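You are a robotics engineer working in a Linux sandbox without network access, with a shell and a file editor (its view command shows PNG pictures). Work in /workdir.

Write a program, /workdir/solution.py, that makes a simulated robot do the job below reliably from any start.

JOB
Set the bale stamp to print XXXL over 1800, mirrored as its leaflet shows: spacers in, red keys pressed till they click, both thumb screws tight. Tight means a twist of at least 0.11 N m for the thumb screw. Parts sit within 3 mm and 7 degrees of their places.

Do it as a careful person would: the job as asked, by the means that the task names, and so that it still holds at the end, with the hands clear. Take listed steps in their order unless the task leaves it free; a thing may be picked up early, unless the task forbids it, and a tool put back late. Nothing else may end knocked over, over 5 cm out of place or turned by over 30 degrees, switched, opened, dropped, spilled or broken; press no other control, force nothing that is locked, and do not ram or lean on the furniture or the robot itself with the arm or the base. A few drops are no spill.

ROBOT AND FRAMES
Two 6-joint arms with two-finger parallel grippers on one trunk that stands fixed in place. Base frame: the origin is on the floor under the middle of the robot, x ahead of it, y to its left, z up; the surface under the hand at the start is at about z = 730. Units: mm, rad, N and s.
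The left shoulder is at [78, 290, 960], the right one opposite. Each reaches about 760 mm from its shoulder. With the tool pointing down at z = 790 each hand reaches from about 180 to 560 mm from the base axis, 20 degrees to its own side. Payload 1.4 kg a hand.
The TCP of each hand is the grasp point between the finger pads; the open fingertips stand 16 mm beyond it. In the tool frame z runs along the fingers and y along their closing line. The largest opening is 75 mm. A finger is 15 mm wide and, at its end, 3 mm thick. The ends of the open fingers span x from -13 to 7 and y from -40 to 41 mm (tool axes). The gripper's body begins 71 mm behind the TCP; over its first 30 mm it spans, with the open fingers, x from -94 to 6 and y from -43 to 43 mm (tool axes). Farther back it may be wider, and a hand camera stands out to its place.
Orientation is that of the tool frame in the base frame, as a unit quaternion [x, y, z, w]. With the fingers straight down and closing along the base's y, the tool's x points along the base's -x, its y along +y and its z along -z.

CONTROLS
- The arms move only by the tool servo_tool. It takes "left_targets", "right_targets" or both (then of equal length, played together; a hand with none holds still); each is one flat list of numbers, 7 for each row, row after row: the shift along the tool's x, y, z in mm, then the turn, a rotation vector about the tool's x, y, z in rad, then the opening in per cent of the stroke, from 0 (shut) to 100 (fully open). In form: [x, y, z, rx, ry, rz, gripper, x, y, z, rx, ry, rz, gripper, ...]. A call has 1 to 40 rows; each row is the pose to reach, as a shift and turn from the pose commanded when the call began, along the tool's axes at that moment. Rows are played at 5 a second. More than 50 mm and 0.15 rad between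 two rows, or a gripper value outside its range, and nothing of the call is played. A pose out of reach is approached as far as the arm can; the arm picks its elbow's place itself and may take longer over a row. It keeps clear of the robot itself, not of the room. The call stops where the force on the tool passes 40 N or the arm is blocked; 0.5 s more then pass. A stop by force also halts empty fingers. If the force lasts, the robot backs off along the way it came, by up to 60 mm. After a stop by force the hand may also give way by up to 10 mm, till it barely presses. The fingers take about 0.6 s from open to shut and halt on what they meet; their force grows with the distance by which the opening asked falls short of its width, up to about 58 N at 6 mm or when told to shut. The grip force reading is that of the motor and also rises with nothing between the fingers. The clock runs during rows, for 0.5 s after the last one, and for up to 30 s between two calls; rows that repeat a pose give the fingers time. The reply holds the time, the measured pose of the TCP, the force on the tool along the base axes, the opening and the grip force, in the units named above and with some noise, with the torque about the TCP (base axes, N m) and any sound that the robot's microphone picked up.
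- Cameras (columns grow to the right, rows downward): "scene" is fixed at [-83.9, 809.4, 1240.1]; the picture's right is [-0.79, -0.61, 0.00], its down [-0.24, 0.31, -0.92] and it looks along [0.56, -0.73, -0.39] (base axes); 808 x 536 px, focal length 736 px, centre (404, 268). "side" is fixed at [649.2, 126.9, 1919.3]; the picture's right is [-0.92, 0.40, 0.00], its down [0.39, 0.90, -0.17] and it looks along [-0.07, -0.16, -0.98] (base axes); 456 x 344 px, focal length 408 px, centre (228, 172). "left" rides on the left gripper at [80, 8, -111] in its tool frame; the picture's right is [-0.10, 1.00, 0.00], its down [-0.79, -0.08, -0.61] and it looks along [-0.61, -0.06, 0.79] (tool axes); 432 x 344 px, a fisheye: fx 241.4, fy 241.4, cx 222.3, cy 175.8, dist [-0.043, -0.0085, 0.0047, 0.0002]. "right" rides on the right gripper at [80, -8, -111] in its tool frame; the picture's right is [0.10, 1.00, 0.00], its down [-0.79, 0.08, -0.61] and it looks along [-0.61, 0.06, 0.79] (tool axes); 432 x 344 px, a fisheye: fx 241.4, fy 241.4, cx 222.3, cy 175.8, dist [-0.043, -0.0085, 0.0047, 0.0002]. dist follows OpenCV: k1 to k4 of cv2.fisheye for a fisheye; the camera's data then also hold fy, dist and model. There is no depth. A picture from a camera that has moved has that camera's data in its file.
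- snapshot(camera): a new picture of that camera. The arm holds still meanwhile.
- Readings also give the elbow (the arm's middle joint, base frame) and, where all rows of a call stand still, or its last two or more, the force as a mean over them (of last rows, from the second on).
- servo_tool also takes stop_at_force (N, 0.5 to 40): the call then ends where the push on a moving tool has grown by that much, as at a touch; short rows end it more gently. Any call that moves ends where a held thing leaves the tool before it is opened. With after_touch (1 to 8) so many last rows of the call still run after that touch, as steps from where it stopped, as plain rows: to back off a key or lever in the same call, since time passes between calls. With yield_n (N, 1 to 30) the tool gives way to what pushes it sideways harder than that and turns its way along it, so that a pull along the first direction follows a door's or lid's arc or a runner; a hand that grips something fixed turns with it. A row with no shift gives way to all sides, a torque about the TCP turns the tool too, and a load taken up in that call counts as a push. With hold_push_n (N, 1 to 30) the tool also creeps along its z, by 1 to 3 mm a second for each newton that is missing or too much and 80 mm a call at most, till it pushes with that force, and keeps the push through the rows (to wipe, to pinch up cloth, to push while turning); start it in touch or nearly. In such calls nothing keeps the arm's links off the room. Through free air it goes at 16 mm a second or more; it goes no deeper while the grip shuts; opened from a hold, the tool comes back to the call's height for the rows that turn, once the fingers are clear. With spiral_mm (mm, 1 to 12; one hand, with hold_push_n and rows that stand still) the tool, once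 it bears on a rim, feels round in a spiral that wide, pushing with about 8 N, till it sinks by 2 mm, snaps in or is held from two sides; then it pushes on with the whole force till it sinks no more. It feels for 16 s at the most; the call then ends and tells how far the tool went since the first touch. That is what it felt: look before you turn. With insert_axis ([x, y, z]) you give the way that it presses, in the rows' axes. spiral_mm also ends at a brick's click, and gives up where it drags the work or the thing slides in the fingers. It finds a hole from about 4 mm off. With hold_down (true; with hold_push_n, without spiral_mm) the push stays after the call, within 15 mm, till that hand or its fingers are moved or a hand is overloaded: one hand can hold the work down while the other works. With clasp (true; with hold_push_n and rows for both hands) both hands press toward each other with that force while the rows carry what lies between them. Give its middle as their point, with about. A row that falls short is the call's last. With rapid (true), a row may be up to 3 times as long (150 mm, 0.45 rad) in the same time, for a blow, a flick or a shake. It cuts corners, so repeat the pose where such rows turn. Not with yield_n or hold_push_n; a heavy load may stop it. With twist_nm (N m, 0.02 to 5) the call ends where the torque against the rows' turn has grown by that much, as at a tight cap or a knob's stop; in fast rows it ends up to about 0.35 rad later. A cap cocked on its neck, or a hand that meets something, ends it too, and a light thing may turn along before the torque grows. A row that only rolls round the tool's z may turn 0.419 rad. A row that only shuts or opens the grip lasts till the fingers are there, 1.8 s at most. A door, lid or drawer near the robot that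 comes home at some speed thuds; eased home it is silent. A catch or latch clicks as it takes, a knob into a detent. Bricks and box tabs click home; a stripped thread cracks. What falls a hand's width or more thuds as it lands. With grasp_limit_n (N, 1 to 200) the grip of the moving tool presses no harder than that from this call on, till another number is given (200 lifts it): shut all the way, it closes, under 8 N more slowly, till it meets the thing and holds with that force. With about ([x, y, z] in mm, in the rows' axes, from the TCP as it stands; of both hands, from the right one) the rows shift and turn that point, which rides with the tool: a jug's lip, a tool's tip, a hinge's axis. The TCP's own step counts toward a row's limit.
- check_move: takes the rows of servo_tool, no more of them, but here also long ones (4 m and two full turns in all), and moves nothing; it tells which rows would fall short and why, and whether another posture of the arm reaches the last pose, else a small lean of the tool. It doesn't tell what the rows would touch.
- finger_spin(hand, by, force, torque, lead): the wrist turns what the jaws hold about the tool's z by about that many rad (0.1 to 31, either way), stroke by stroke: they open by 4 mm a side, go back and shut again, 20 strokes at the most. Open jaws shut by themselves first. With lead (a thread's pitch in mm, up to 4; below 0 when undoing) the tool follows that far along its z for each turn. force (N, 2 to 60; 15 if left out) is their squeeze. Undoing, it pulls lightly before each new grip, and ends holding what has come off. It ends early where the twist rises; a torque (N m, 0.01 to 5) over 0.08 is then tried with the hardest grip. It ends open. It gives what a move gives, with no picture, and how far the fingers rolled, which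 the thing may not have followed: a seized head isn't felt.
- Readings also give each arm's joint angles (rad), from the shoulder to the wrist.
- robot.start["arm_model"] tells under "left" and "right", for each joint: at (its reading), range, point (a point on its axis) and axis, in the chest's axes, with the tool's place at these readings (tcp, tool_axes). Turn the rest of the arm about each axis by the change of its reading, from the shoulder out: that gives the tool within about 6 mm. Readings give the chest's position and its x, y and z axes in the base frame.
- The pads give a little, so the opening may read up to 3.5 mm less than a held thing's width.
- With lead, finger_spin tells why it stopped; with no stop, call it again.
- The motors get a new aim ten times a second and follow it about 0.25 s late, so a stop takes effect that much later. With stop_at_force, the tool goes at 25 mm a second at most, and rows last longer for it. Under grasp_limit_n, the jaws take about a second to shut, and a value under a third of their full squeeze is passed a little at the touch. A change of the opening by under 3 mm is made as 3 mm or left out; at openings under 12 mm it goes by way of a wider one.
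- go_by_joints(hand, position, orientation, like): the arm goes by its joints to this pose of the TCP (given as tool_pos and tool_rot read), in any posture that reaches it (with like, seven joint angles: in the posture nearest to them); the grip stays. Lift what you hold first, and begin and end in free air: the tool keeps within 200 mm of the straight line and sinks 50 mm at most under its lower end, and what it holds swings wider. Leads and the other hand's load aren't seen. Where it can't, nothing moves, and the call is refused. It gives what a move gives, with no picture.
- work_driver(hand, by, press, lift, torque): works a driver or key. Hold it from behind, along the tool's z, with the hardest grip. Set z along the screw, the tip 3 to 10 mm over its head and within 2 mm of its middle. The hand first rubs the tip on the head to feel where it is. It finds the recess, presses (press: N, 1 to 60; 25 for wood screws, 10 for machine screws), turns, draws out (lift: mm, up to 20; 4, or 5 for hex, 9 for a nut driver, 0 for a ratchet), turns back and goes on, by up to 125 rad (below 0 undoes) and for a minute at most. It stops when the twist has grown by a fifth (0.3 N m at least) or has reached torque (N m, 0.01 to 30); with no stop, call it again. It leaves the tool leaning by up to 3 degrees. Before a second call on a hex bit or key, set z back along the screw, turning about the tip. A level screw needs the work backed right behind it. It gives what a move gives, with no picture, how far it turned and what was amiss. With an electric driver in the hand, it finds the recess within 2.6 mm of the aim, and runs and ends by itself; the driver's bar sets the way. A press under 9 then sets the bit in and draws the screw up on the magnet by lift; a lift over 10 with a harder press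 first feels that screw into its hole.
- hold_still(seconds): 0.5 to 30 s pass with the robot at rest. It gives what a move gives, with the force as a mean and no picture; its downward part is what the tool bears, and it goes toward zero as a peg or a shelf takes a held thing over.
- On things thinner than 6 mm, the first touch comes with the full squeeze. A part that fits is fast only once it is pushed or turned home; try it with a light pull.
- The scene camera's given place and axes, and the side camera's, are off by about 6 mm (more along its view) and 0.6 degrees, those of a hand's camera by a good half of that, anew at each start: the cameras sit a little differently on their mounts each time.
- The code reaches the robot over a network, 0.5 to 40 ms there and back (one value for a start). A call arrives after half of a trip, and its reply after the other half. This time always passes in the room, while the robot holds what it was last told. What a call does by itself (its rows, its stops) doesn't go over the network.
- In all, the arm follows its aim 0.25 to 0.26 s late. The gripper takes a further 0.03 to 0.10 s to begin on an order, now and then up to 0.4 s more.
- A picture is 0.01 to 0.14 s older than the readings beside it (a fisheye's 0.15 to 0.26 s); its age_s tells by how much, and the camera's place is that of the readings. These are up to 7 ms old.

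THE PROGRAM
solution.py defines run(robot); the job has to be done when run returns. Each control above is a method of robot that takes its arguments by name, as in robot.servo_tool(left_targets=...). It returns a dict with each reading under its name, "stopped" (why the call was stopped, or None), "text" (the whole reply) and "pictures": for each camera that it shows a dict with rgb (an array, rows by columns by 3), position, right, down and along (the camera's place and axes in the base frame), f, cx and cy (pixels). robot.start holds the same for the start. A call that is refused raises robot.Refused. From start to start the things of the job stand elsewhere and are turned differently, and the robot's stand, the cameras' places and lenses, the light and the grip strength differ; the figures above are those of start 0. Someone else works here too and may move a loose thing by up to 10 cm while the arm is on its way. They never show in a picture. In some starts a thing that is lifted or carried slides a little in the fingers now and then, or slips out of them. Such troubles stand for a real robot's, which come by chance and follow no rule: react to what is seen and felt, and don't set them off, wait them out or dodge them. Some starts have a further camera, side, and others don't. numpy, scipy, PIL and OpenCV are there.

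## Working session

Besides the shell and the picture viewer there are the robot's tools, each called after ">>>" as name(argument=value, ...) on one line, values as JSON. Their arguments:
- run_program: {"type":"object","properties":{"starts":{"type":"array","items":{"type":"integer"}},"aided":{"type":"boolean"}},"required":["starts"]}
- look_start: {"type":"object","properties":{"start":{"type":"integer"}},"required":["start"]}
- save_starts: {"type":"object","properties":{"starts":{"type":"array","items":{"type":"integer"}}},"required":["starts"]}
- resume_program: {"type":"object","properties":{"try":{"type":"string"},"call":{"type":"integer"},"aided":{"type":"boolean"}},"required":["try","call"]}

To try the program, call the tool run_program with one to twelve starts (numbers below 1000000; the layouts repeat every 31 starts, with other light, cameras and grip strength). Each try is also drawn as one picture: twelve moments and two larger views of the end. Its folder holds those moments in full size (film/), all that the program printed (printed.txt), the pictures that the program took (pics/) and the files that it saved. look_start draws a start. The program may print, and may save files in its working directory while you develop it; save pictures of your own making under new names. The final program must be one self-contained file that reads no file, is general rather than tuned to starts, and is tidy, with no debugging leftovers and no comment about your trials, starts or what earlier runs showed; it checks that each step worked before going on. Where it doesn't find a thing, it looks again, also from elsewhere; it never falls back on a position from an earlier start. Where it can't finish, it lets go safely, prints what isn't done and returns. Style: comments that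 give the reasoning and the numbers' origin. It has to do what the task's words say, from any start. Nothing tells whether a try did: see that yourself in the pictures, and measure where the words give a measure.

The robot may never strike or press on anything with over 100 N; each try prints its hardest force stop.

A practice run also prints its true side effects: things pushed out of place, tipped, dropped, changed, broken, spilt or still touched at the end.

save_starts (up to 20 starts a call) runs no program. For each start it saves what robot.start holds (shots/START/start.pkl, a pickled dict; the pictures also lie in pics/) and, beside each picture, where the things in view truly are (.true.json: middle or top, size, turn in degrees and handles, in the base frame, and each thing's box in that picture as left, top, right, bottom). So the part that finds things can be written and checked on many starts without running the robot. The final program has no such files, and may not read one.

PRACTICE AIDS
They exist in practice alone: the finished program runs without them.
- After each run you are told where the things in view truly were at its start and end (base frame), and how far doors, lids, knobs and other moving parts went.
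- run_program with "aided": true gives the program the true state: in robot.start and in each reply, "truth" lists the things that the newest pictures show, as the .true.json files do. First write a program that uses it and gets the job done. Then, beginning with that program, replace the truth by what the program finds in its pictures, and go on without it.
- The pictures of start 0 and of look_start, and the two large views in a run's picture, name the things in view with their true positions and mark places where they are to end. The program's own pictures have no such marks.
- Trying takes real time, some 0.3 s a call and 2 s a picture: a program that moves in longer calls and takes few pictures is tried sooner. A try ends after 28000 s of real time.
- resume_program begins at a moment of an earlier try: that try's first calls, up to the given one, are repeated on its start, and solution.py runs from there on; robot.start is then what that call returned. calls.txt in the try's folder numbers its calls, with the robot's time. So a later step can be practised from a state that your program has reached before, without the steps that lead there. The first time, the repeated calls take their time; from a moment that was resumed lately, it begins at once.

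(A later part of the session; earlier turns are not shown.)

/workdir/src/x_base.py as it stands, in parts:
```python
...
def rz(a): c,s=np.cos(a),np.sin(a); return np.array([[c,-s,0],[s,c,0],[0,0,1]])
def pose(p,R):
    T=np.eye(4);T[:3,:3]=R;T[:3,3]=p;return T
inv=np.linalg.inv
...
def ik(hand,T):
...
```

View /workdir/v/a.png

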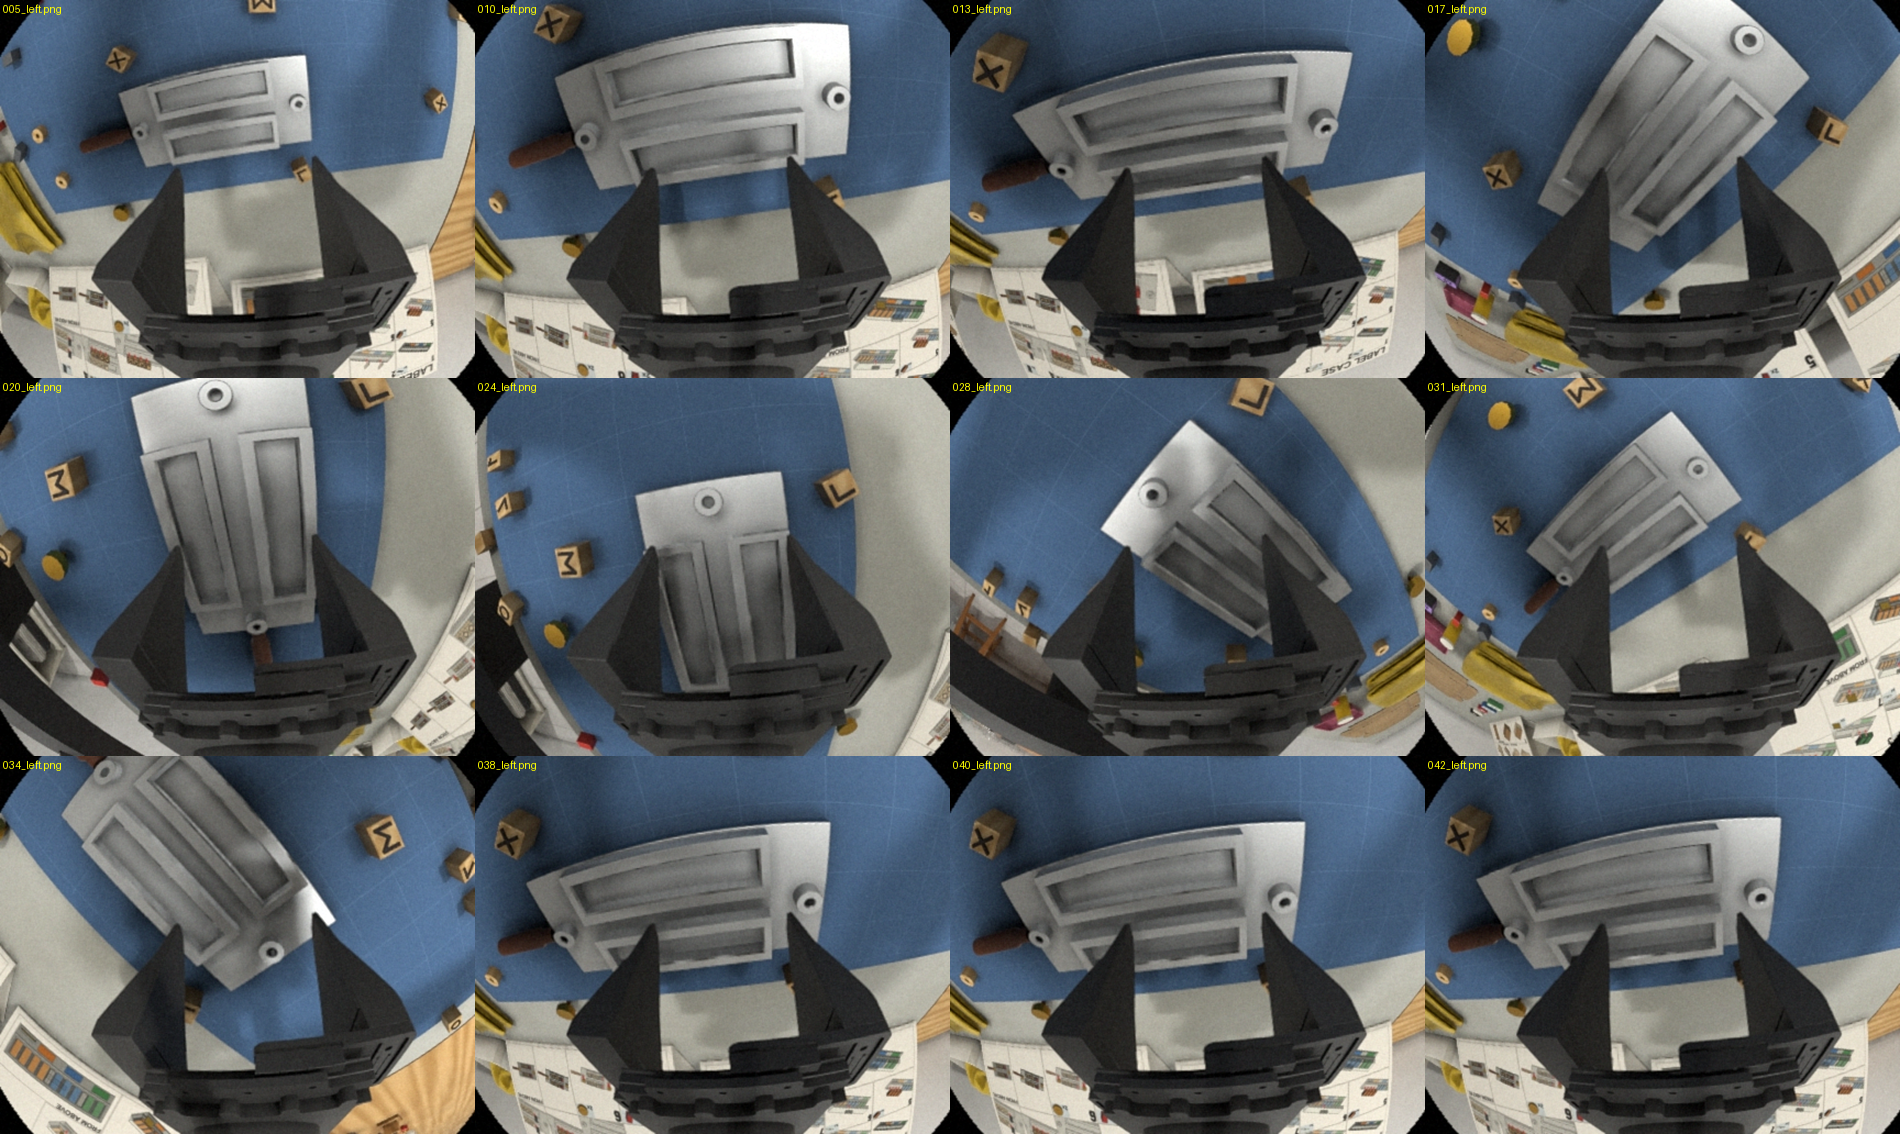

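```bash
cd /workdir; python3 - <<'E'
from PIL import Image
M=Image.new('RGB',(1900,900))
M.paste(Image.open('runs/004_start0/pics/013_left.png').crop((150,0,340,225)).resize((760,900),Image.BICUBIC),(0,0))
M.paste(Image.open('runs/006_start4/pics/010_left.png').crop((65,10,350,200)).resize((1140,760),Image.BICUBIC),(760,0))
M.save('v/b.png')
import pickle
L=pickle.load(open('runs/006_start4/log.pkl','rb'))
print([[t['centre'] for t in l['truth'] if 'holder' in t['name']] for l in L][::4], len(L))
E
```

```text
[[[445.0, 11.0, 749.0]], [[445.0, 11.0, 749.0]], [[445.0, 11.0, 749.0]], [[445.0, 11.0, 749.0]], [[445.0, 11.0, 749.0]], [[445.0, 11.0, 749.0]], [[445.0, 11.0, 749.0]], [[445.0, 11.0, 749.0]], [[445.0, 11.0, 749.0]], [[445.0, 11.0, 749.0]], [[445.0, 10.0, 749.0]]] 41
```

View /workdir/v/b.png

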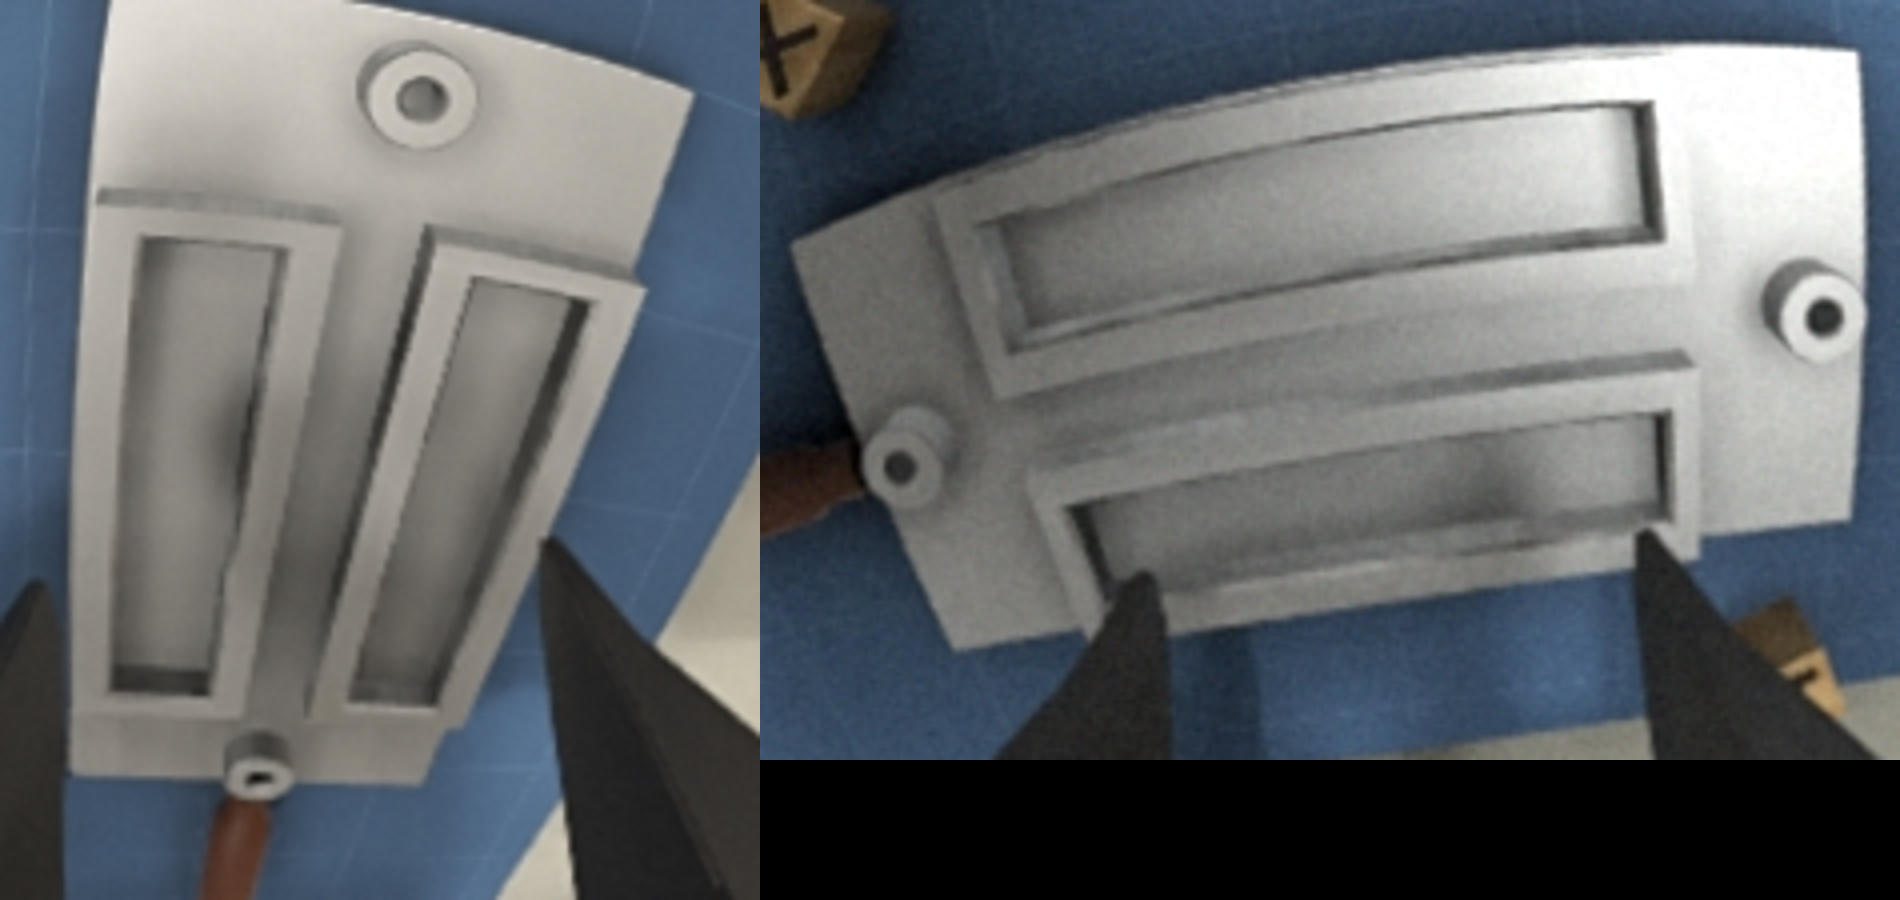

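```bash
cd /workdir; cat > fit0.py <<'E'
import sys,pickle,json,cv2,numpy as np
sys.path.insert(0,'src')
from x_base import *
from scipy.optimize import least_squares,minimize
from scipy.ndimage import map_coordinates,gaussian_filter
K=[-0.043,-0.0085,0.0047,0.0002]
def campose(p): 
    R=np.c_[p['right'],p['down'],p['along']];u,_,v=np.linalg.svd(R);return pose(p['position'],u@v)
def proj(C,P):
    c=(P-C[:3,3])@C[:3,:3];r=np.hypot(c[...,0],c[...,1])+1e-9;t=np.arctan2(r,c[...,2]);t2=t*t
    d=241.4*t*(1+t2*(K[0]+t2*(K[1]+t2*(K[2]+t2*K[3]))))/r
    return np.stack([222.3+d*c[...,0],175.8+d*c[...,1]],-1)
TT=np.linspace(0,1.6,500);TD=TT*(1+K[0]*TT**2+K[1]*TT**4+K[2]*TT**6+K[3]*TT**8)
def rays(C,px):
    px=np.asarray(px,float)
    x=(px[...,0]-222.3)/241.4;y=(px[...,1]-175.8)/241.4;r=np.hypot(x,y)+1e-9;t=np.interp(r,TD,TT)
    return np.stack([np.sin(t)*x/r,np.sin(t)*y/r,np.cos(t)],-1)@C[:3,:3].T
def twist(C,x): return pose(C[:3,3]+x[:3],Rot.from_rotvec(x[3:]).as_matrix()@C[:3,:3])
names='L W t h  v0 v1 v2 v3 u0 u1 u2 u3  w0 w1 w2 w3 s0 s1 s2 s3 b0 b1 br hr bh'.split()
D0=np.array([100,50,6,16, 8,15,38,45,-62,-55,55,62, -45,-38,-15,-8,-62,-55,55,62, -86,86,9,3.5,16.])
def seg(a,b,n): 
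    a=np.array(a,float);b=np.array(b,float);k=(np.arange(n)+1)/(n+1);return np.c_[a+np.outer(k,b-a),np.tile((b-a)/np.linalg.norm(b-a),(n,1))]
def rect(u0,u1,v0,v1,z,n,m): return np.vstack([seg((u0,v0,z),(u1,v0,z),n),seg((u1,v0,z),(u1,v1,z),m),seg((u1,v1,z),(u0,v1,z),n),seg((u0,v1,z),(u0,v0,z),m)])
def circ(u,r,z,n):
    a=np.arange(n)*2*np.pi/n;return np.c_[u+r*np.cos(a),r*np.sin(a),z+0*a,-np.sin(a),np.cos(a),0*a]
def model(D):
    L,W,t,h=D[:4];E=[rect(-L,L,-W,W,t,24,12),rect(-320,320,-225,105,0,50,25)];B=[(-L,-W,0,L,W,t)]
    for v,u in((D[4:8],D[8:12]),(D[12:16],D[16:20])):
        for z in(h,t): E+=[rect(u[0],u[3],v[0],v[3],z,14,5),rect(u[1],u[2],v[1],v[2],z,14,4)]
        B+=[(u[0],v[0],t,u[3],v[1],h),(u[0],v[2],t,u[3],v[3],h),(u[0],v[0],t,u[1],v[3],h),(u[2],v[0],t,u[3],v[3],h)]
    for b in D[20:22]: E+=[circ(b,D[22],D[24],12),circ(b,D[23],D[24],8)];B+=[(b-6,-6,t,b+6,6,D[24])]
    return np.vstack(E),np.array(B)
def hit(o,d,B):
    with np.errstate(all='ignore'):
        a=(B[None,:,:3]-o)/d[:,None];b=(B[None,:,3:]-o)/d[:,None]
    n=np.minimum(a,b).max(2);f=np.maximum(a,b).min(2)
    return np.where((n<f)&(n>0),n,np.inf).min(1)
def fmask(rgb):
    g=cv2.GaussianBlur(rgb.astype(np.float32),(0,0),1)
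    m=((g.max(2)<75)&(np.abs(g[...,2]-g[...,0])<14)).astype(np.uint8);m=cv2.morphologyEx(m,cv2.MORPH_OPEN,np.ones((5,5)))
    m[280:]=1
    n,l,st,_=cv2.connectedComponentsWithStats(m);m=(st[:,4]>150)[l]&(l>0)
    return cv2.dilate(m.astype(np.uint8),np.ones((11,11)))>0
def coarse(rgb,C,mask):
    g=cv2.GaussianBlur(rgb.astype(np.float32),(0,0),1)+5;bl=(np.log(g[...,2]/g[...,0])>.4).astype(np.float32)
    E,B=model(D0)
    u,v=np.meshgrid(np.arange(-360,360,5.),np.arange(-260,150,5.));P=np.c_[u.ravel(),v.ravel(),0*u.ravel()]+[2.5,2.5,0]
    inh=(abs(P[:,0])<100)&(abs(P[:,1])<50);P[inh,2]=6
    s=np.where((abs(P[:,0])<320)&(P[:,1]>-225)&(P[:,1]<105)&~inh,1,0)
    w=(150/np.linalg.norm(P-C[:3,3],axis=1))**1.
    for sg in(8,3):
        im=gaussian_filter(bl*~mask,sg)/(gaussian_filter(1.*~mask,sg)+1e-3)
        p=proj(C,P);ok=map_coordinates(1.*~mask,p.T[::-1],order=0)>0
        f=lambda x:np.r_[w[ok]*(map_coordinates(im,proj(twist(C,x),P[ok]).T[::-1],order=1,mode='nearest')-s[ok]),x[:3]/20,x[3:]/.1]
        C=twist(C,least_squares(f,np.zeros(6),x_scale=[1,1,1,.005,.005,.005]).x)
    return C
def match(rgb,C,mask,D,rad):
    E,B=model(D);P=E[:,:3];o=C[:3,3]
    vis=hit(o,P-o,B+[.1,.1,.1,-.1,-.1,-.1])>.999
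    p=proj(C,P);t=proj(C,P+.1*E[:,3:])-p;t/=np.linalg.norm(t,axis=1)[:,None];n=np.c_[-t[:,1],t[:,0]]
    vis&=(map_coordinates(1.*~mask,p.T[::-1],order=0)>0)&(p[:,1]>4)&(p[:,0]>4)&(p[:,0]<427)
    s=np.arange(-rad-1,rad+1.01,.25);a=np.arange(-1.5,1.6,1)
    X=p[:,None,None]+n[:,None,None]*s[None,:,None,None]+t[:,None,None]*a[None,None,:,None]
    g=cv2.GaussianBlur(rgb.astype(np.float32),(0,0),.6)
    pr=np.stack([map_coordinates(g[...,c],[X[...,1],X[...,0]],order=3).mean(2) for c in range(3)],-1)
    G=np.linalg.norm(pr[:,4:]-pr[:,:-4],axis=2);s=s[2:-2]
    k=np.argmax(G*np.exp(-.5*(s/rad)**2)*np.c_[0*G[:,:1],(G[:,1:-1]>=G[:,2:])&(G[:,1:-1]>=G[:,:-2]),0*G[:,:1]],1).clip(1,len(s)-2);i=np.arange(len(k))
    a,b,c=G[i,k-1],G[i,k],G[i,k+1];off=s[k]+.25*(.5*(a-c)/np.minimum(a-2*b+c,-1e-6)).clip(-1,1)
    w=np.clip((b-5)/15,0,1)*vis*(abs(off)<rad);i=np.nonzero(w>0)[0]
    return i,p[i]+n[i]*off[i,None],n[i],w[i]
if __name__=='__main__':
    L=pickle.load(open('runs/006_start4/log.pkl','rb'))
    H=pose([445,50,740],rz(-np.pi/2))
    V=[(l['pic']['rgb'],inv(H)@campose(l['pic'])) for l in L[:10]]
    for k in('002','004','006','013'):
        V.append((cv2.imread(f'runs/004_start0/pics/{k}_left.png')[...,::-1],inv(pose([545,50,740],rz(-np.pi/2)))@campose(json.load(open(f'runs/004_start0/pics/{k}_left.json')))))
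    Ms=[fmask(r) for r,_ in V];Cs=[coarse(r,C,m) for (r,C),m in zip(V,Ms)]
    D=D0.copy()
    for rad in(6,5,4,3,3,2,2,1.5,1.5):
        ms=[match(V[j][0],Cs[j],Ms[j],D,rad) for j in range(len(V))]
        def f(x):
            E=model(x[:len(D)])[0]
            return np.concatenate([w*((proj(twist(Cs[j],x[len(D)+6*j:][:6]),E[i,:3])-q)*n).sum(1) for j,(i,q,n,w) in enumerate(ms)]+[(x[:len(D)]-D0)*.02])
        r=least_squares(f,np.r_[D,np.zeros(6*len(V))],loss='cauchy',f_scale=rad/5,x_scale='jac',max_nfev=15);D=r.x[:len(D)]
        Cs=[twist(Cs[j],r.x[len(D)+6*j:][:6]) for j in range(len(V))]
    print(np.median(abs(r.fun)),dict(zip(names,D.round(2).tolist())))
    pickle.dump((D,Cs),open('fit0.pkl','wb'))
    out=[]
    for j in (1,3,6,8,12,13):
        im=cv2.resize(V[j][0][...,::-1],None,fx=2,fy=2,interpolation=cv2.INTER_CUBIC)
        for p in proj(Cs[j],model(D)[0][ms[j][0],:3]): cv2.circle(im,tuple(np.round((p*2+.5)*16).astype(int)),16,(0,0,255),-1,16,4)
        out.append(im[:450,100:740])
    cv2.imwrite('v/a.png',np.vstack([np.hstack(out[:3]),np.hstack(out[3:])]))
    for j in range(len(V)):
        E=inv(V[j][1])@Cs[j];print(E[:3,3],np.degrees(Rot.from_matrix(E[:3,:3]).as_rotvec()))
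E
time python3 fit0.py
```

```text
0.13746795533582346 {'L': 99.8, 'W': 49.82, 't': 8.45, 'h': 18.97, 'v0': 7.93, 'v1': 15.32, 'v2': 39.58, 'v3': 48.05, 'u0': -61.37, 'u1': -56.6, 'u2': 54.53, 'u3': 61.19, 'w0': -49.84, 'w1': -40.55, 'w2': -15.39, 'w3': -8.03, 's0': -61.32, 's1': -56.5, 's2': 61.16, 's3': 61.14, 'b0': -86.16, 'b1': 86.03, 'br': 8.48, 'hr': 3.62, 'bh': 18.58}
[ 2.87 -1.04 -0.08] [-0.68 -1.12  3.34]
[ 4.33 -0.2   0.55] [-0.45 -0.86  3.19]
[ 3.65 -9.75 -8.04] [-2.07 -1.15  3.49]
[4.12 1.89 0.11] [ 0.23 -0.91  3.2 ]
[ 6.88 -3.92 -4.6 ] [-0.58 -1.89  2.54]
[ 6.76  3.15 -0.53] [ 0.29 -1.27  3.05]
[ 7.37  2.   -0.57] [ 0.68 -2.27  2.4 ]
[3.78 1.17 0.13] [-0.2  -0.9   3.26]
[ 4.94 -3.44 -0.38] [-1.04 -1.43  3.05]
[ 3.19 -1.24 -0.33] [-0.22 -1.19  3.27]
[  8.25   6.21 -21.35] [ 2.44 -2.31  0.42]
[ 15.82  12.39 -18.68] [ 4.8  -2.8   0.27]
[6.76 4.   2.23] [-0.54 -2.46  0.37]
[-16.33   4.4    3.17] [-1.1  10.45 -5.57]
real	0m32.719s
user	0m47.323s
sys	0m0.304s
```

View /workdir/v/a.png

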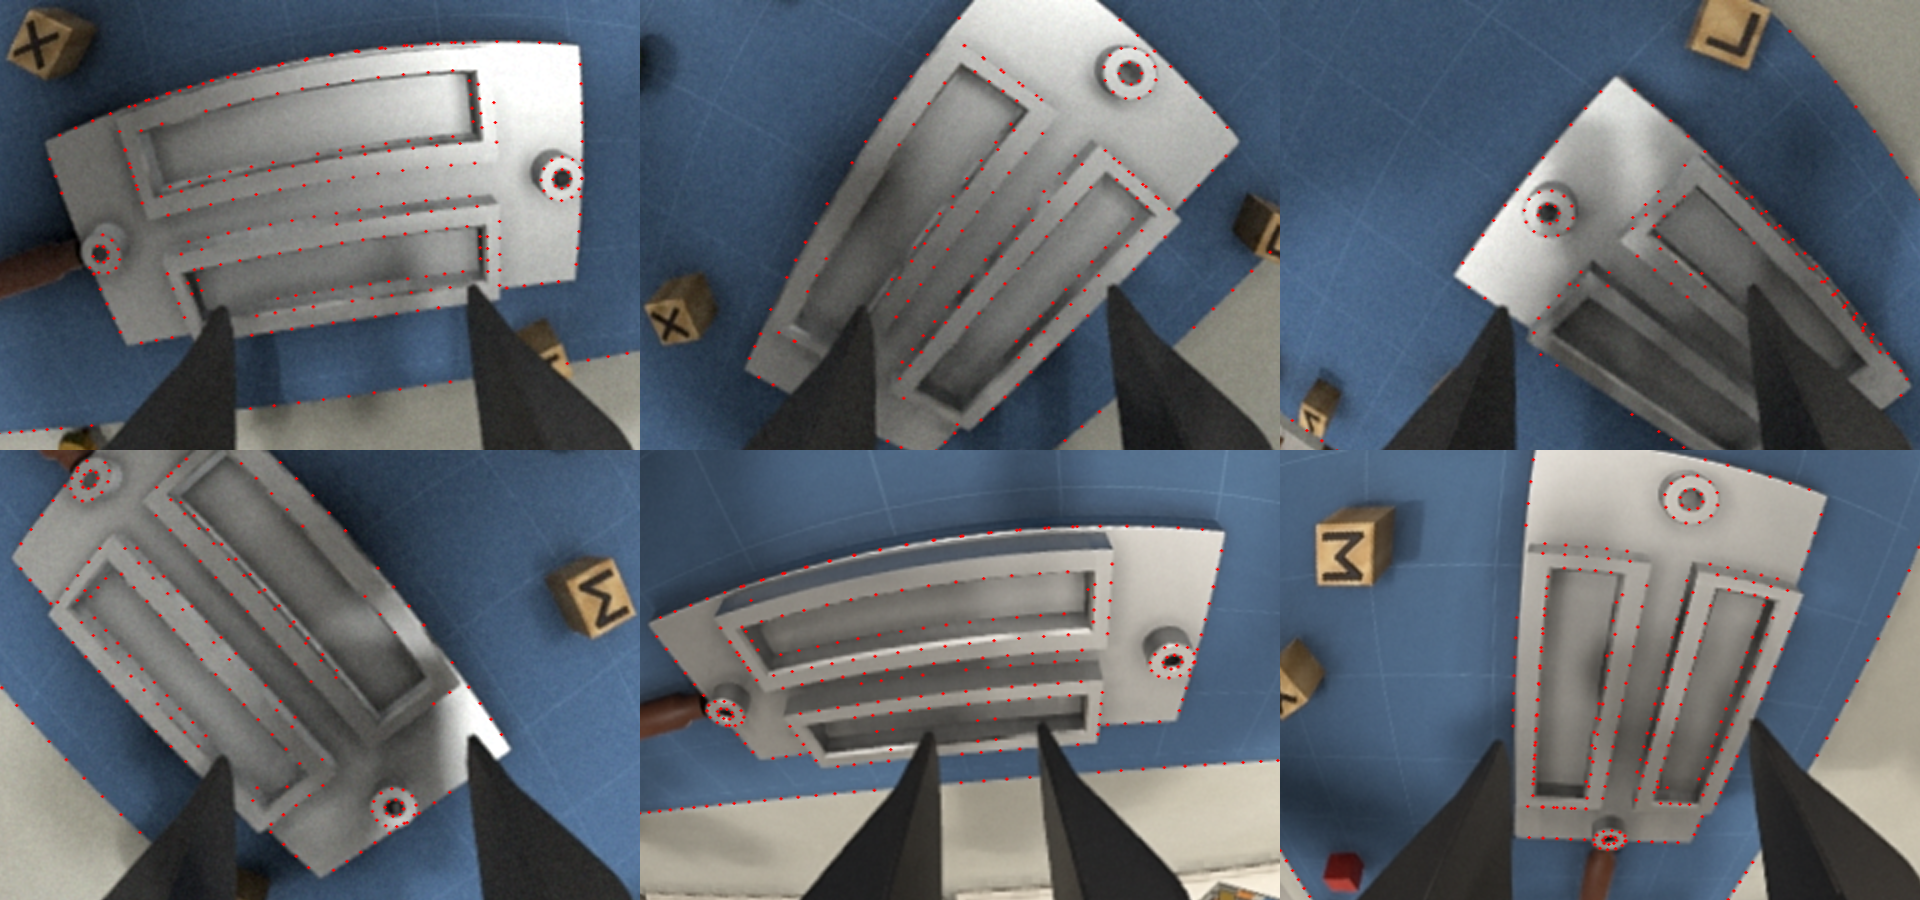

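```bash
cd /workdir; sed -i 's/^D0=.*/D0=np.array([100,50,8,18, 10.5,16.5,39.5,45.5,-60.8,-54.8,54.8,60.8, -45.5,-39.5,-16.5,-10.5,-60.8,-54.8,54.8,60.8, -86,86,8.5,3.6,18.])/; s/for rad in(6,5,4,3,3,2,2,1.5,1.5):/for it,rad in enumerate((6,5,4,3,2,2,2,1.5,1.5,1.5)):/; s/(x\[:len(D)\]-D0)\*.02/(x[:len(D)]-D0)*(.02 if it>5 else 100)/' fit0.py; OMP_NUM_THREADS=1 python3 fit0.py
```

```text
0.15962292645083342 {'L': 99.62, 'W': 49.7, 't': 8.8, 'h': 18.18, 'v0': 11.56, 'v1': 15.79, 'v2': 39.51, 'v3': 48.68, 'u0': -61.27, 'u1': -56.36, 'u2': 54.97, 'u3': 61.58, 'w0': -49.71, 'w1': -40.24, 'w2': -16.6, 'w3': -10.05, 's0': -61.18, 's1': -56.41, 's2': 55.0, 's3': 61.78, 'b0': -85.93, 'b1': 85.8, 'br': 8.37, 'hr': 3.71, 'bh': 19.03}
[ 2.7  -0.36  0.21] [-0.57 -1.1   3.33]
[4.11 0.18 0.72] [-0.37 -0.83  3.19]
[  5.63 -16.13  -1.99] [-3.59 -0.9   3.6 ]
[4.37 2.01 0.33] [ 0.23 -0.97  3.2 ]
[ 0.95 -3.11 -4.75] [-0.36 -0.15  3.02]
[ 6.51  2.84 -0.77] [ 0.14 -1.26  3.15]
[ 6.96  3.33 -0.68] [ 0.93 -2.2   2.45]
[4.06 1.86 0.41] [-0.06 -0.95  3.2 ]
[ 4.5  -3.49 -0.28] [-1.05 -1.36  3.04]
[ 2.21 -9.65 -5.56] [-1.89 -1.08  3.4 ]
[  8.04   6.81 -21.11] [ 2.53 -2.29  0.41]
[ 15.79  13.07 -18.42] [ 4.94 -2.81  0.26]
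[6.35 4.41 2.5 ] [-0.44 -2.38  0.37]
[-15.94   4.15   3.27] [-1.17 10.41 -5.61]
```

View /workdir/v/a.png

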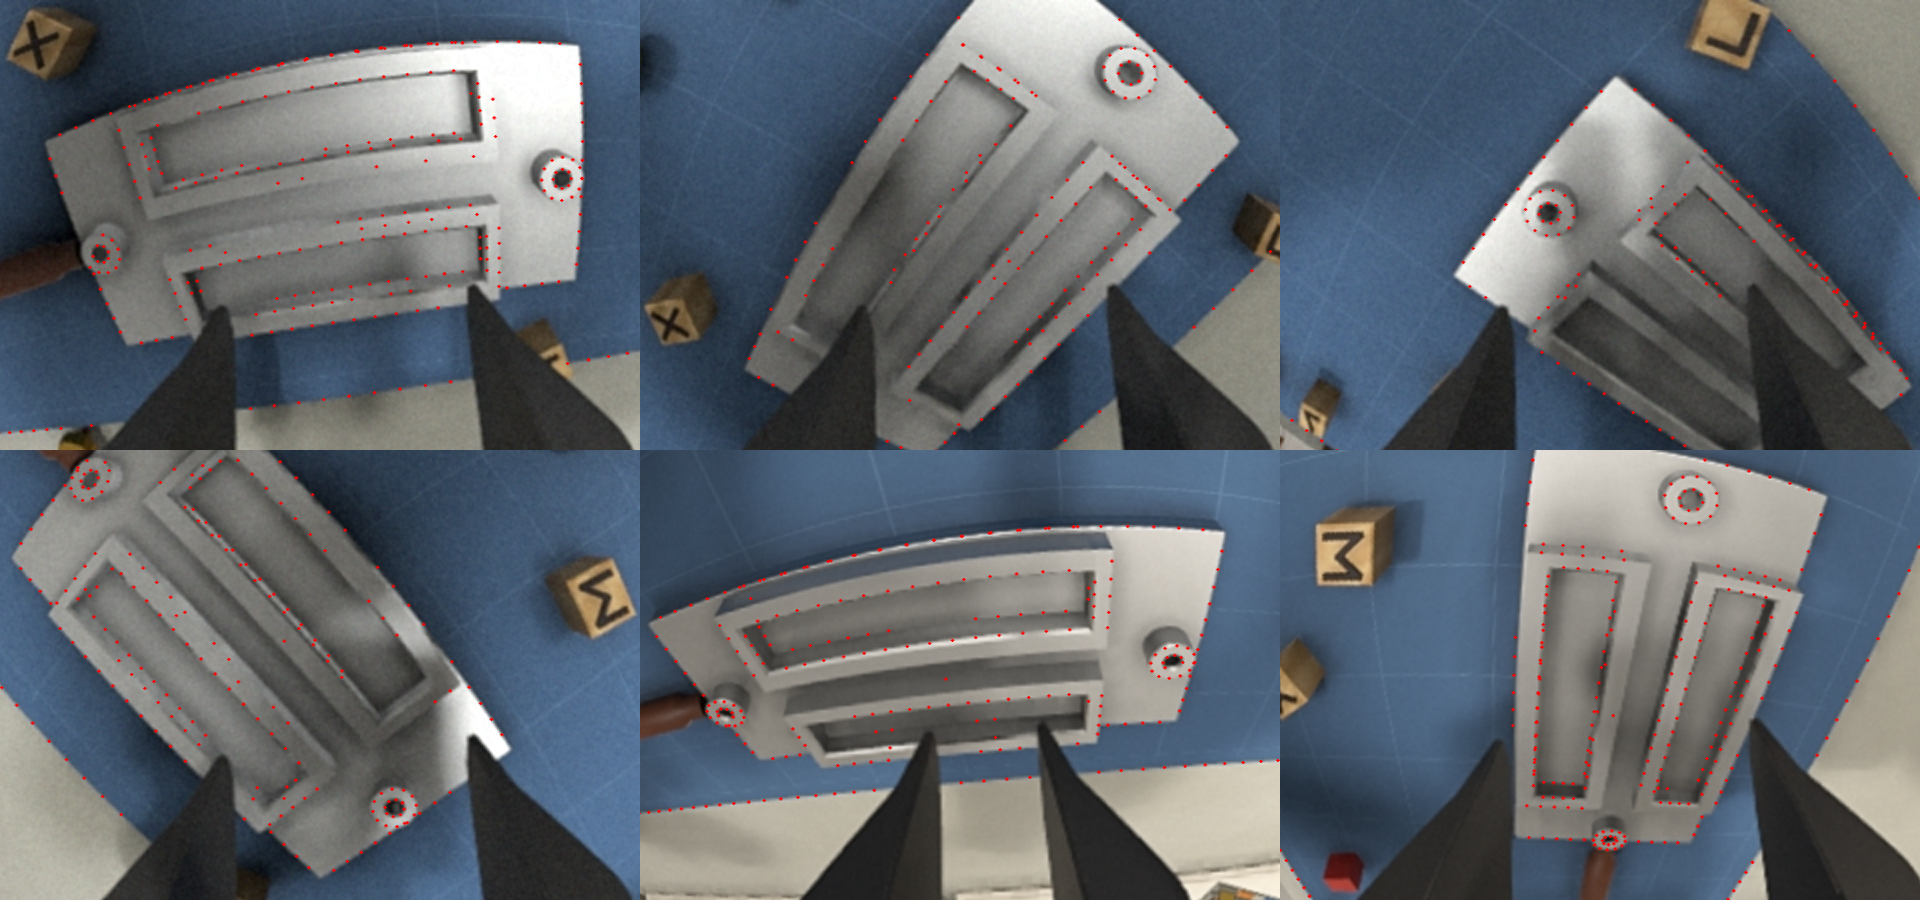

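```bash
cd /workdir; cat > fit1.py <<'E'
from fit0 import *
D,Cs=pickle.load(open('fit0.pkl','rb'))
L=pickle.load(open('runs/006_start4/log.pkl','rb'))
V=[l['pic']['rgb'] for l in L[:10]]+[cv2.imread(f'runs/004_start0/pics/{k}_left.png')[...,::-1] for k in('002','004','006','013')]
S=4.4
def rect_(j,z,u0=-107,u1=107,v0=-57,v1=57,S=S):
    u,v=np.meshgrid(np.arange(u0,u1,1/S),np.arange(v1,v0,-1/S));p=proj(Cs[j],np.stack([u,v,0*u+z],-1)).astype(np.float32)
    im=cv2.remap(np.ascontiguousarray(V[j][...,::-1]),p[...,0],p[...,1],cv2.INTER_CUBIC)
    for a in range(-100,101,10):
        for b in range(-50,51,10): cv2.circle(im,(int((a-u0)*S),int((v1-b)*S)),1,(0,0,255),-1)
    return im
o=[rect_(j,18) for j in (1,3,8,12,13,10)]
cv2.imwrite('v/a.png',np.vstack([np.hstack(o[:2]),np.hstack(o[2:4]),np.hstack(o[4:])]))
E
python3 fit1.py
```

```text
(no output)
```

View /workdir/v/a.png

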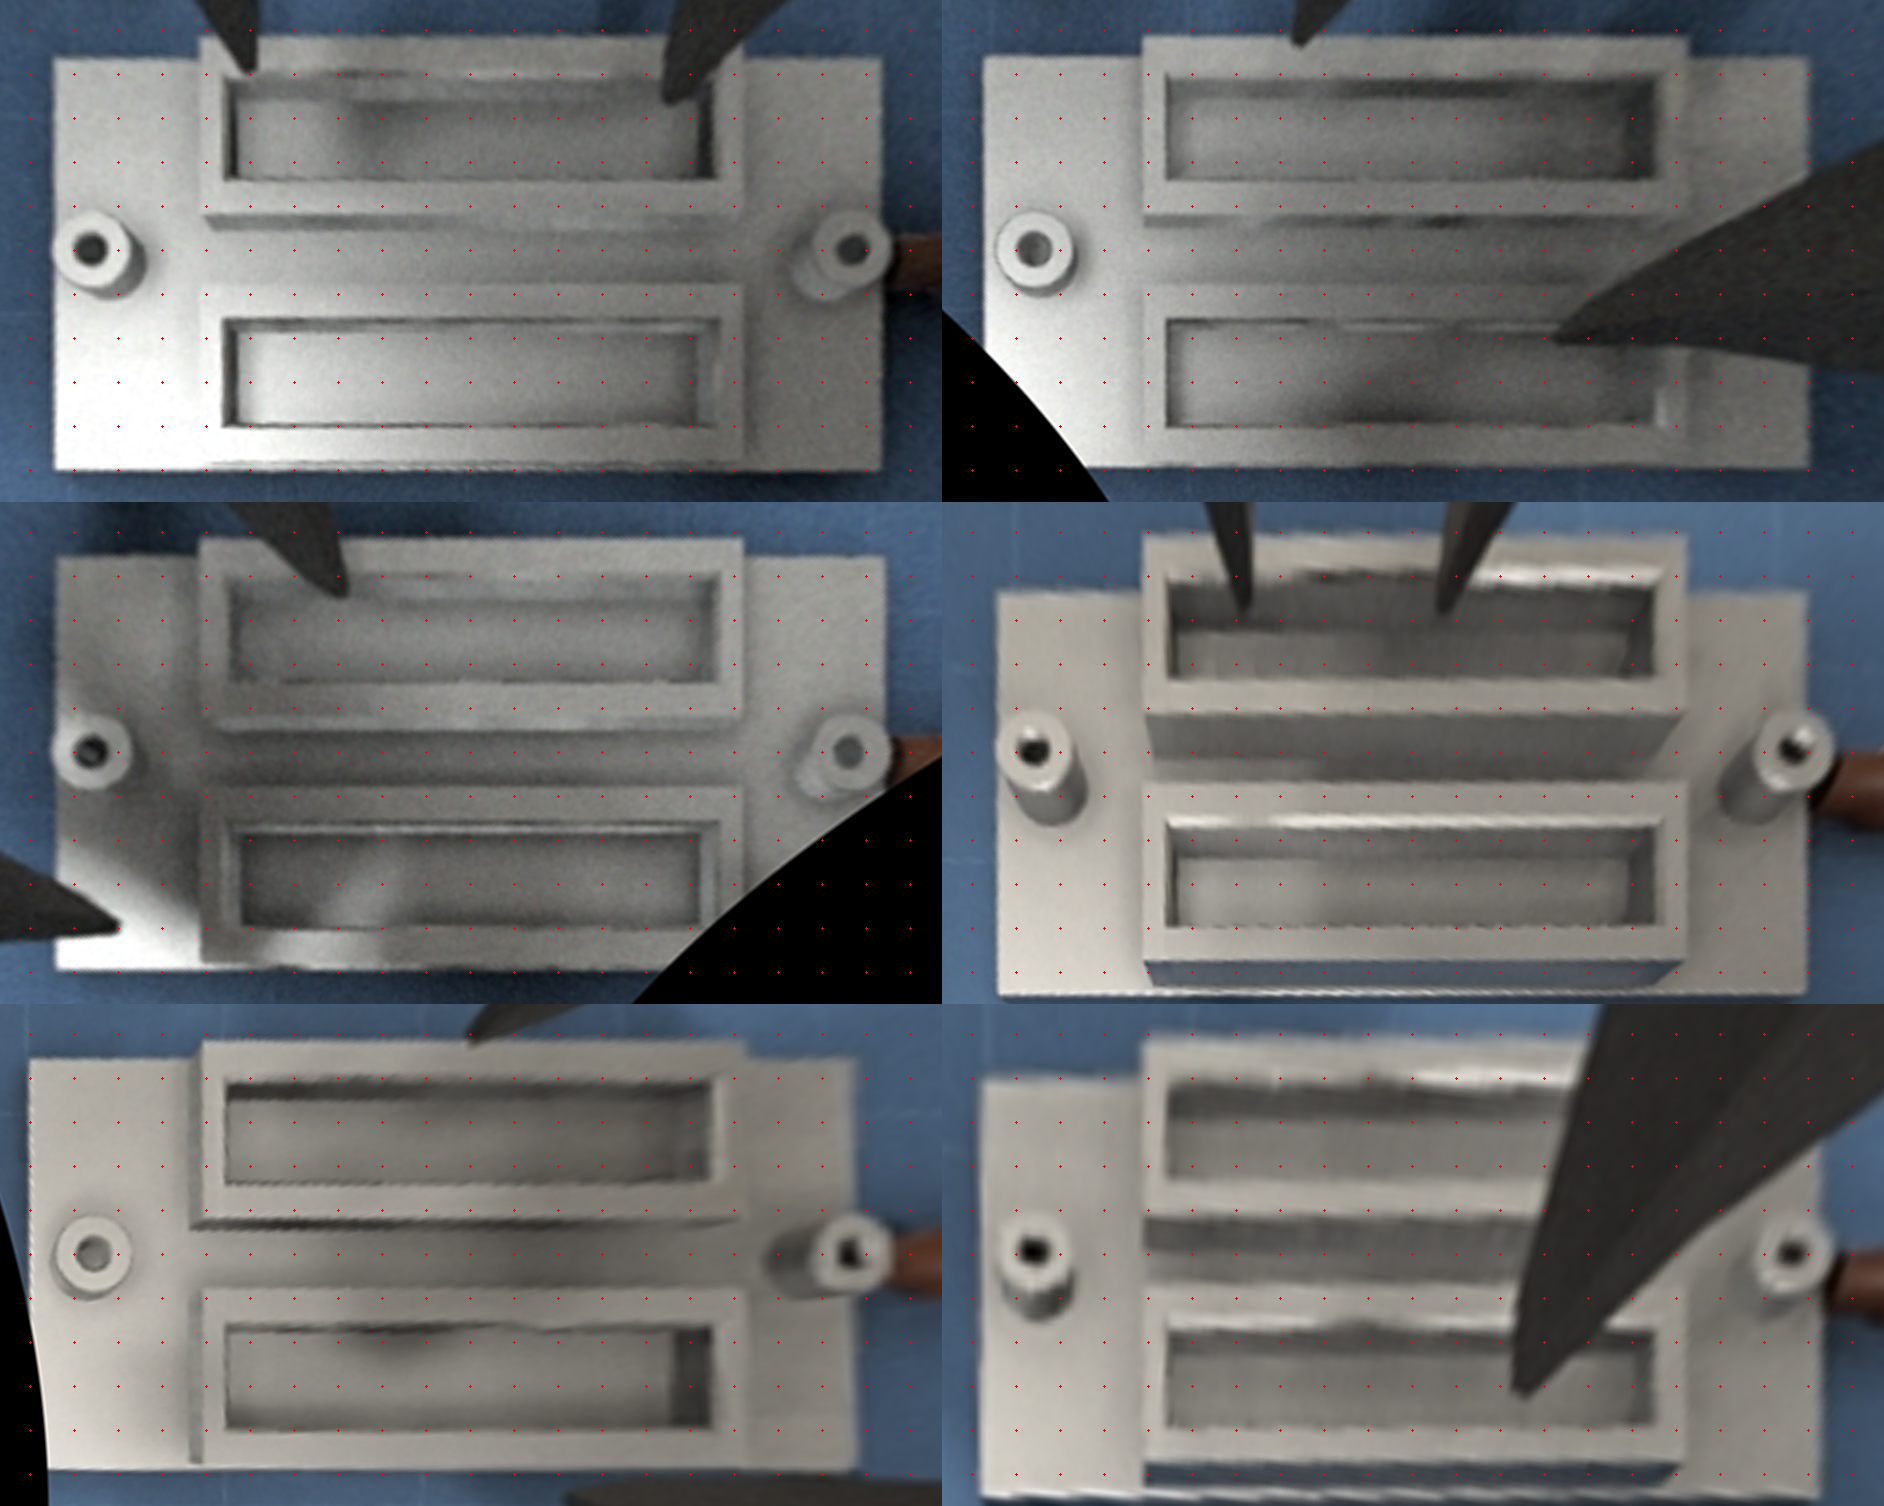

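```bash
cd /workdir; cat > t1.py <<'E'
from fit0 import *
np.set_printoptions(precision=1)
L=pickle.load(open('runs/006_start4/log.pkl','rb'))
X=np.mean([inv(l['T'])@campose(l['pic']) for l in L],0);print(X.round(4).tolist())
for l in L:
    qc=ik('left',l['cmd']);q=ik('left',campose(l['pic'])@inv(X))
    print((qc*1000).round(0),(q-qc)*1000,l['F'])
E
python3 t1.py
```

```text
[[-0.099, -0.7872, -0.6088, 80.6942], [0.9951, -0.0783, -0.0606, 7.8092], [0.0, -0.6118, 0.791, -110.3346], [0.0, 0.0, 0.0, 1.0]]
[ 488.  840.  954. 1347. 1571.  488.] [ 0.  -5.4  2.5 -4.4  1.8 -8. ] [-2.2  1.4 -0.5]
[ 503. 1204.  664. 1274. 1571.  503.] [-0.6 -7.4  7.4  1.2  1.4 -7.2] [-2.9  1.3  0.6]
[ 589.  776. 1514.  558. 1762.  560.] [ 0.8  5.7  0.2  6.7 -7.8 -8.3] [ 2.1 -1.  -0.2]
[ 589. 1123.  864. 1155. 1571. -197.] [  0.3 -10.   11.6 -12.4   9.9  11.4] [-2.5  2.  -0.2]
[ 652. 1003. 1096. 1043. 1571. -919.] [ 0.8  5.1 -8.8  6.4  5.1  9.3] [-1.7 -0.2  0.1]
[ 643. 1105. 1008. 1243. 1848. -898.] [  1.1   2.2 -12.3   5.2 -12.1  -6. ] [-2.2  1.2  0.7]
[  580.   753.  1519.   869.  1571. -1689.] [-0.2  7.1 -5.3 11.3  5.   4.4] [ 1.5 -0.9 -0.3]
[ 483.  905. 1035. 1201. 1571.  -40.] [-1.2 -3.1  0.3 -1.3  3.  -8.8] [-2.   1.7  0.2]
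[ 316.  841. 1403.  934. 1400. 1360.] [-2.1  5.7  0.4  4.3  9.9 -8.9] [-0.6  0.5 -1.1]
[ 503.  830. 1405.  754. 1655.  497.] [  0.4   5.3   1.1   4.3 -10.3  11.5] [ 2.  -0.5 -0.5]
[ 502.  833. 1399.  757. 1655.  496.] [  0.9   1.9   6.8   1.6 -10.   11.9] [ 0.5 -2.  -0.6]
[ 501.  836. 1393.  759. 1654.  495.] [ 1.2  1.1  4.1 -0.6 -9.8  8.8] [-1.6  0.7  0.1]
[ 500.  840. 1386.  762. 1654.  494.] [ 0.9 -1.7 -0.3 -3.5 -9.7  8.2] [-0.3  0.6  0.3]
[ 501.  836. 1393.  759. 1654.  495.] [ 1.3  0.6 -4.9  0.3 -9.6  7.4] [ 0.5 -0.6  0. ]
[ 502.  833. 1399.  757. 1655.  496.] [ -0.6   3.8  -4.7   2.3 -10.1   5.9] [ 1.4 -0.1 -1.2]
[ 503.  830. 1405.  754. 1655.  497.] [ -0.7   6.5  -4.3   5.  -10.    4.7] [ 1.6 -0.8 -1.4]
[ 504.  827. 1411.  751. 1655.  498.] [  0.    6.9  -4.    7.7 -10.2   4.1] [ 1.4 -0.3 -0.3]
[ 503.  825. 1414.  749. 1655.  496.] [ 0.6  8.5 -6.6  9.6 -9.9  5.9] [ 1.9 -0.9 -0.8]
[ 501.  823. 1417.  748. 1654.  494.] [-0.3  8.  -4.7  9.7 -9.5  6.7] [ 2.4 -1.9 -1.1]
[ 499.  821. 1421.  746. 1654.  492.] [ 1.6  9.7 -8.  11.3 -9.1  8.6] [ 1.8 -1.4 -1. ]
[ 501.  823. 1417.  748. 1654.  494.] [ 0.7  7.8 -4.6  9.6 -9.4  6.9] [ 0.7  0.  -1.1]
[ 503.  825. 1414.  749. 1655.  496.] [-0.6  5.9 -1.2  7.6 -9.6  5. ] [ 0.  -0.2 -0.3]
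[ 504.  827. 1411.  751. 1655.  498.] [  0.3   4.2   1.3   5.8 -10.1   3.6] [-0.3 -0.2  0.2]
[ 506.  828. 1407.  753. 1655.  500.] [ -1.7   2.2   4.4   4.1 -10.4   1.6] [-0.8  0.8 -0.8]
[ 506.  827. 1406.  756. 1655.  500.] [ -1.3   3.8   4.1   1.  -10.3   1.6] [ 0.1  0.6 -0.2]
[ 506.  825. 1405.  759. 1655.  500.] [ -0.7   5.3  -1.1  -1.2 -10.1   1.5] [ 1.3 -0.7 -0.8]
[ 506.  823. 1404.  762. 1655.  500.] [-0.7  6.1 -3.  -3.5 -9.9  1.8] [ 2.2 -1.1 -0.7]
[ 506.  825. 1405.  759. 1655.  500.] [-0.7  4.4 -4.3 -0.6 -9.9  1.8] [ 1.3 -0.8 -0.8]
[ 506.  827. 1406.  756. 1655.  500.] [-1.3  3.3 -5.5  2.2 -9.9  1.7] [ 0.  -0.2 -0.3]
[ 506.  828. 1407.  753. 1655.  500.] [-0.6  1.5 -0.7  5.4 -9.9  2.2] [ 1.5 -0.6 -0.6]
[ 506.  830. 1408.  750. 1655.  500.] [ 0.  -0.1 -1.3  8.4 -9.9  2.1] [ 1.5  0.  -0.2]
[ 506.  830. 1408.  750. 1655.  500.] [ 0.8  0.  -1.4  8.3 -8.5  2.4] [1.  0.  0.3]
[ 506.  830. 1408.  750. 1655.  500.] [-0.3  0.2 -1.5  8.2 -7.5  2. ] [ 0.6 -1.  -1.5]
[ 506.  830. 1408.  750. 1655.  500.] [ 0.1  0.5 -0.2  6.4 -6.2  1.8] [0.6 0.  1.1]
[ 506.  830. 1408.  750. 1655.  500.] [ 0.6  0.5 -0.6  6.6 -4.9  1.8] [ 0.9  1.  -0.5]
[ 506.  830. 1408.  750. 1655.  500.] [-1.3 -0.3  1.8  2.6 -5.9  1.7] [ 0.8 -0.4 -0.4]
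[ 506.  830. 1408.  750. 1655.  500.] [ 1.9 -0.8  4.2  1.8 -4.2  2.3] [ 1.6 -0.4 -0.6]
[ 413.  756. 1540.  686. 1641.  407.] [-0.6  4.   2.  12.   7.5 12.2] [2.9 0.5 0.1]
[ 303.  781. 1682.  512. 1623.  299.] [ -0.5 -12.2  -9.8  26.5   7.6   3.6] [-1.3 -0.1  0.1]
[ 303.  774. 1681.  520. 1623.  299.] [-1.  -7.3 -7.4 17.4  5.7  3. ] [-0.7  0.2 -0.9]
[ 392.  818. 1597.  566. 1637.  386.] [ -5.  -17.9   0.7  28.4  44.  -22.4] [-1.6  5.1  1.4]
```

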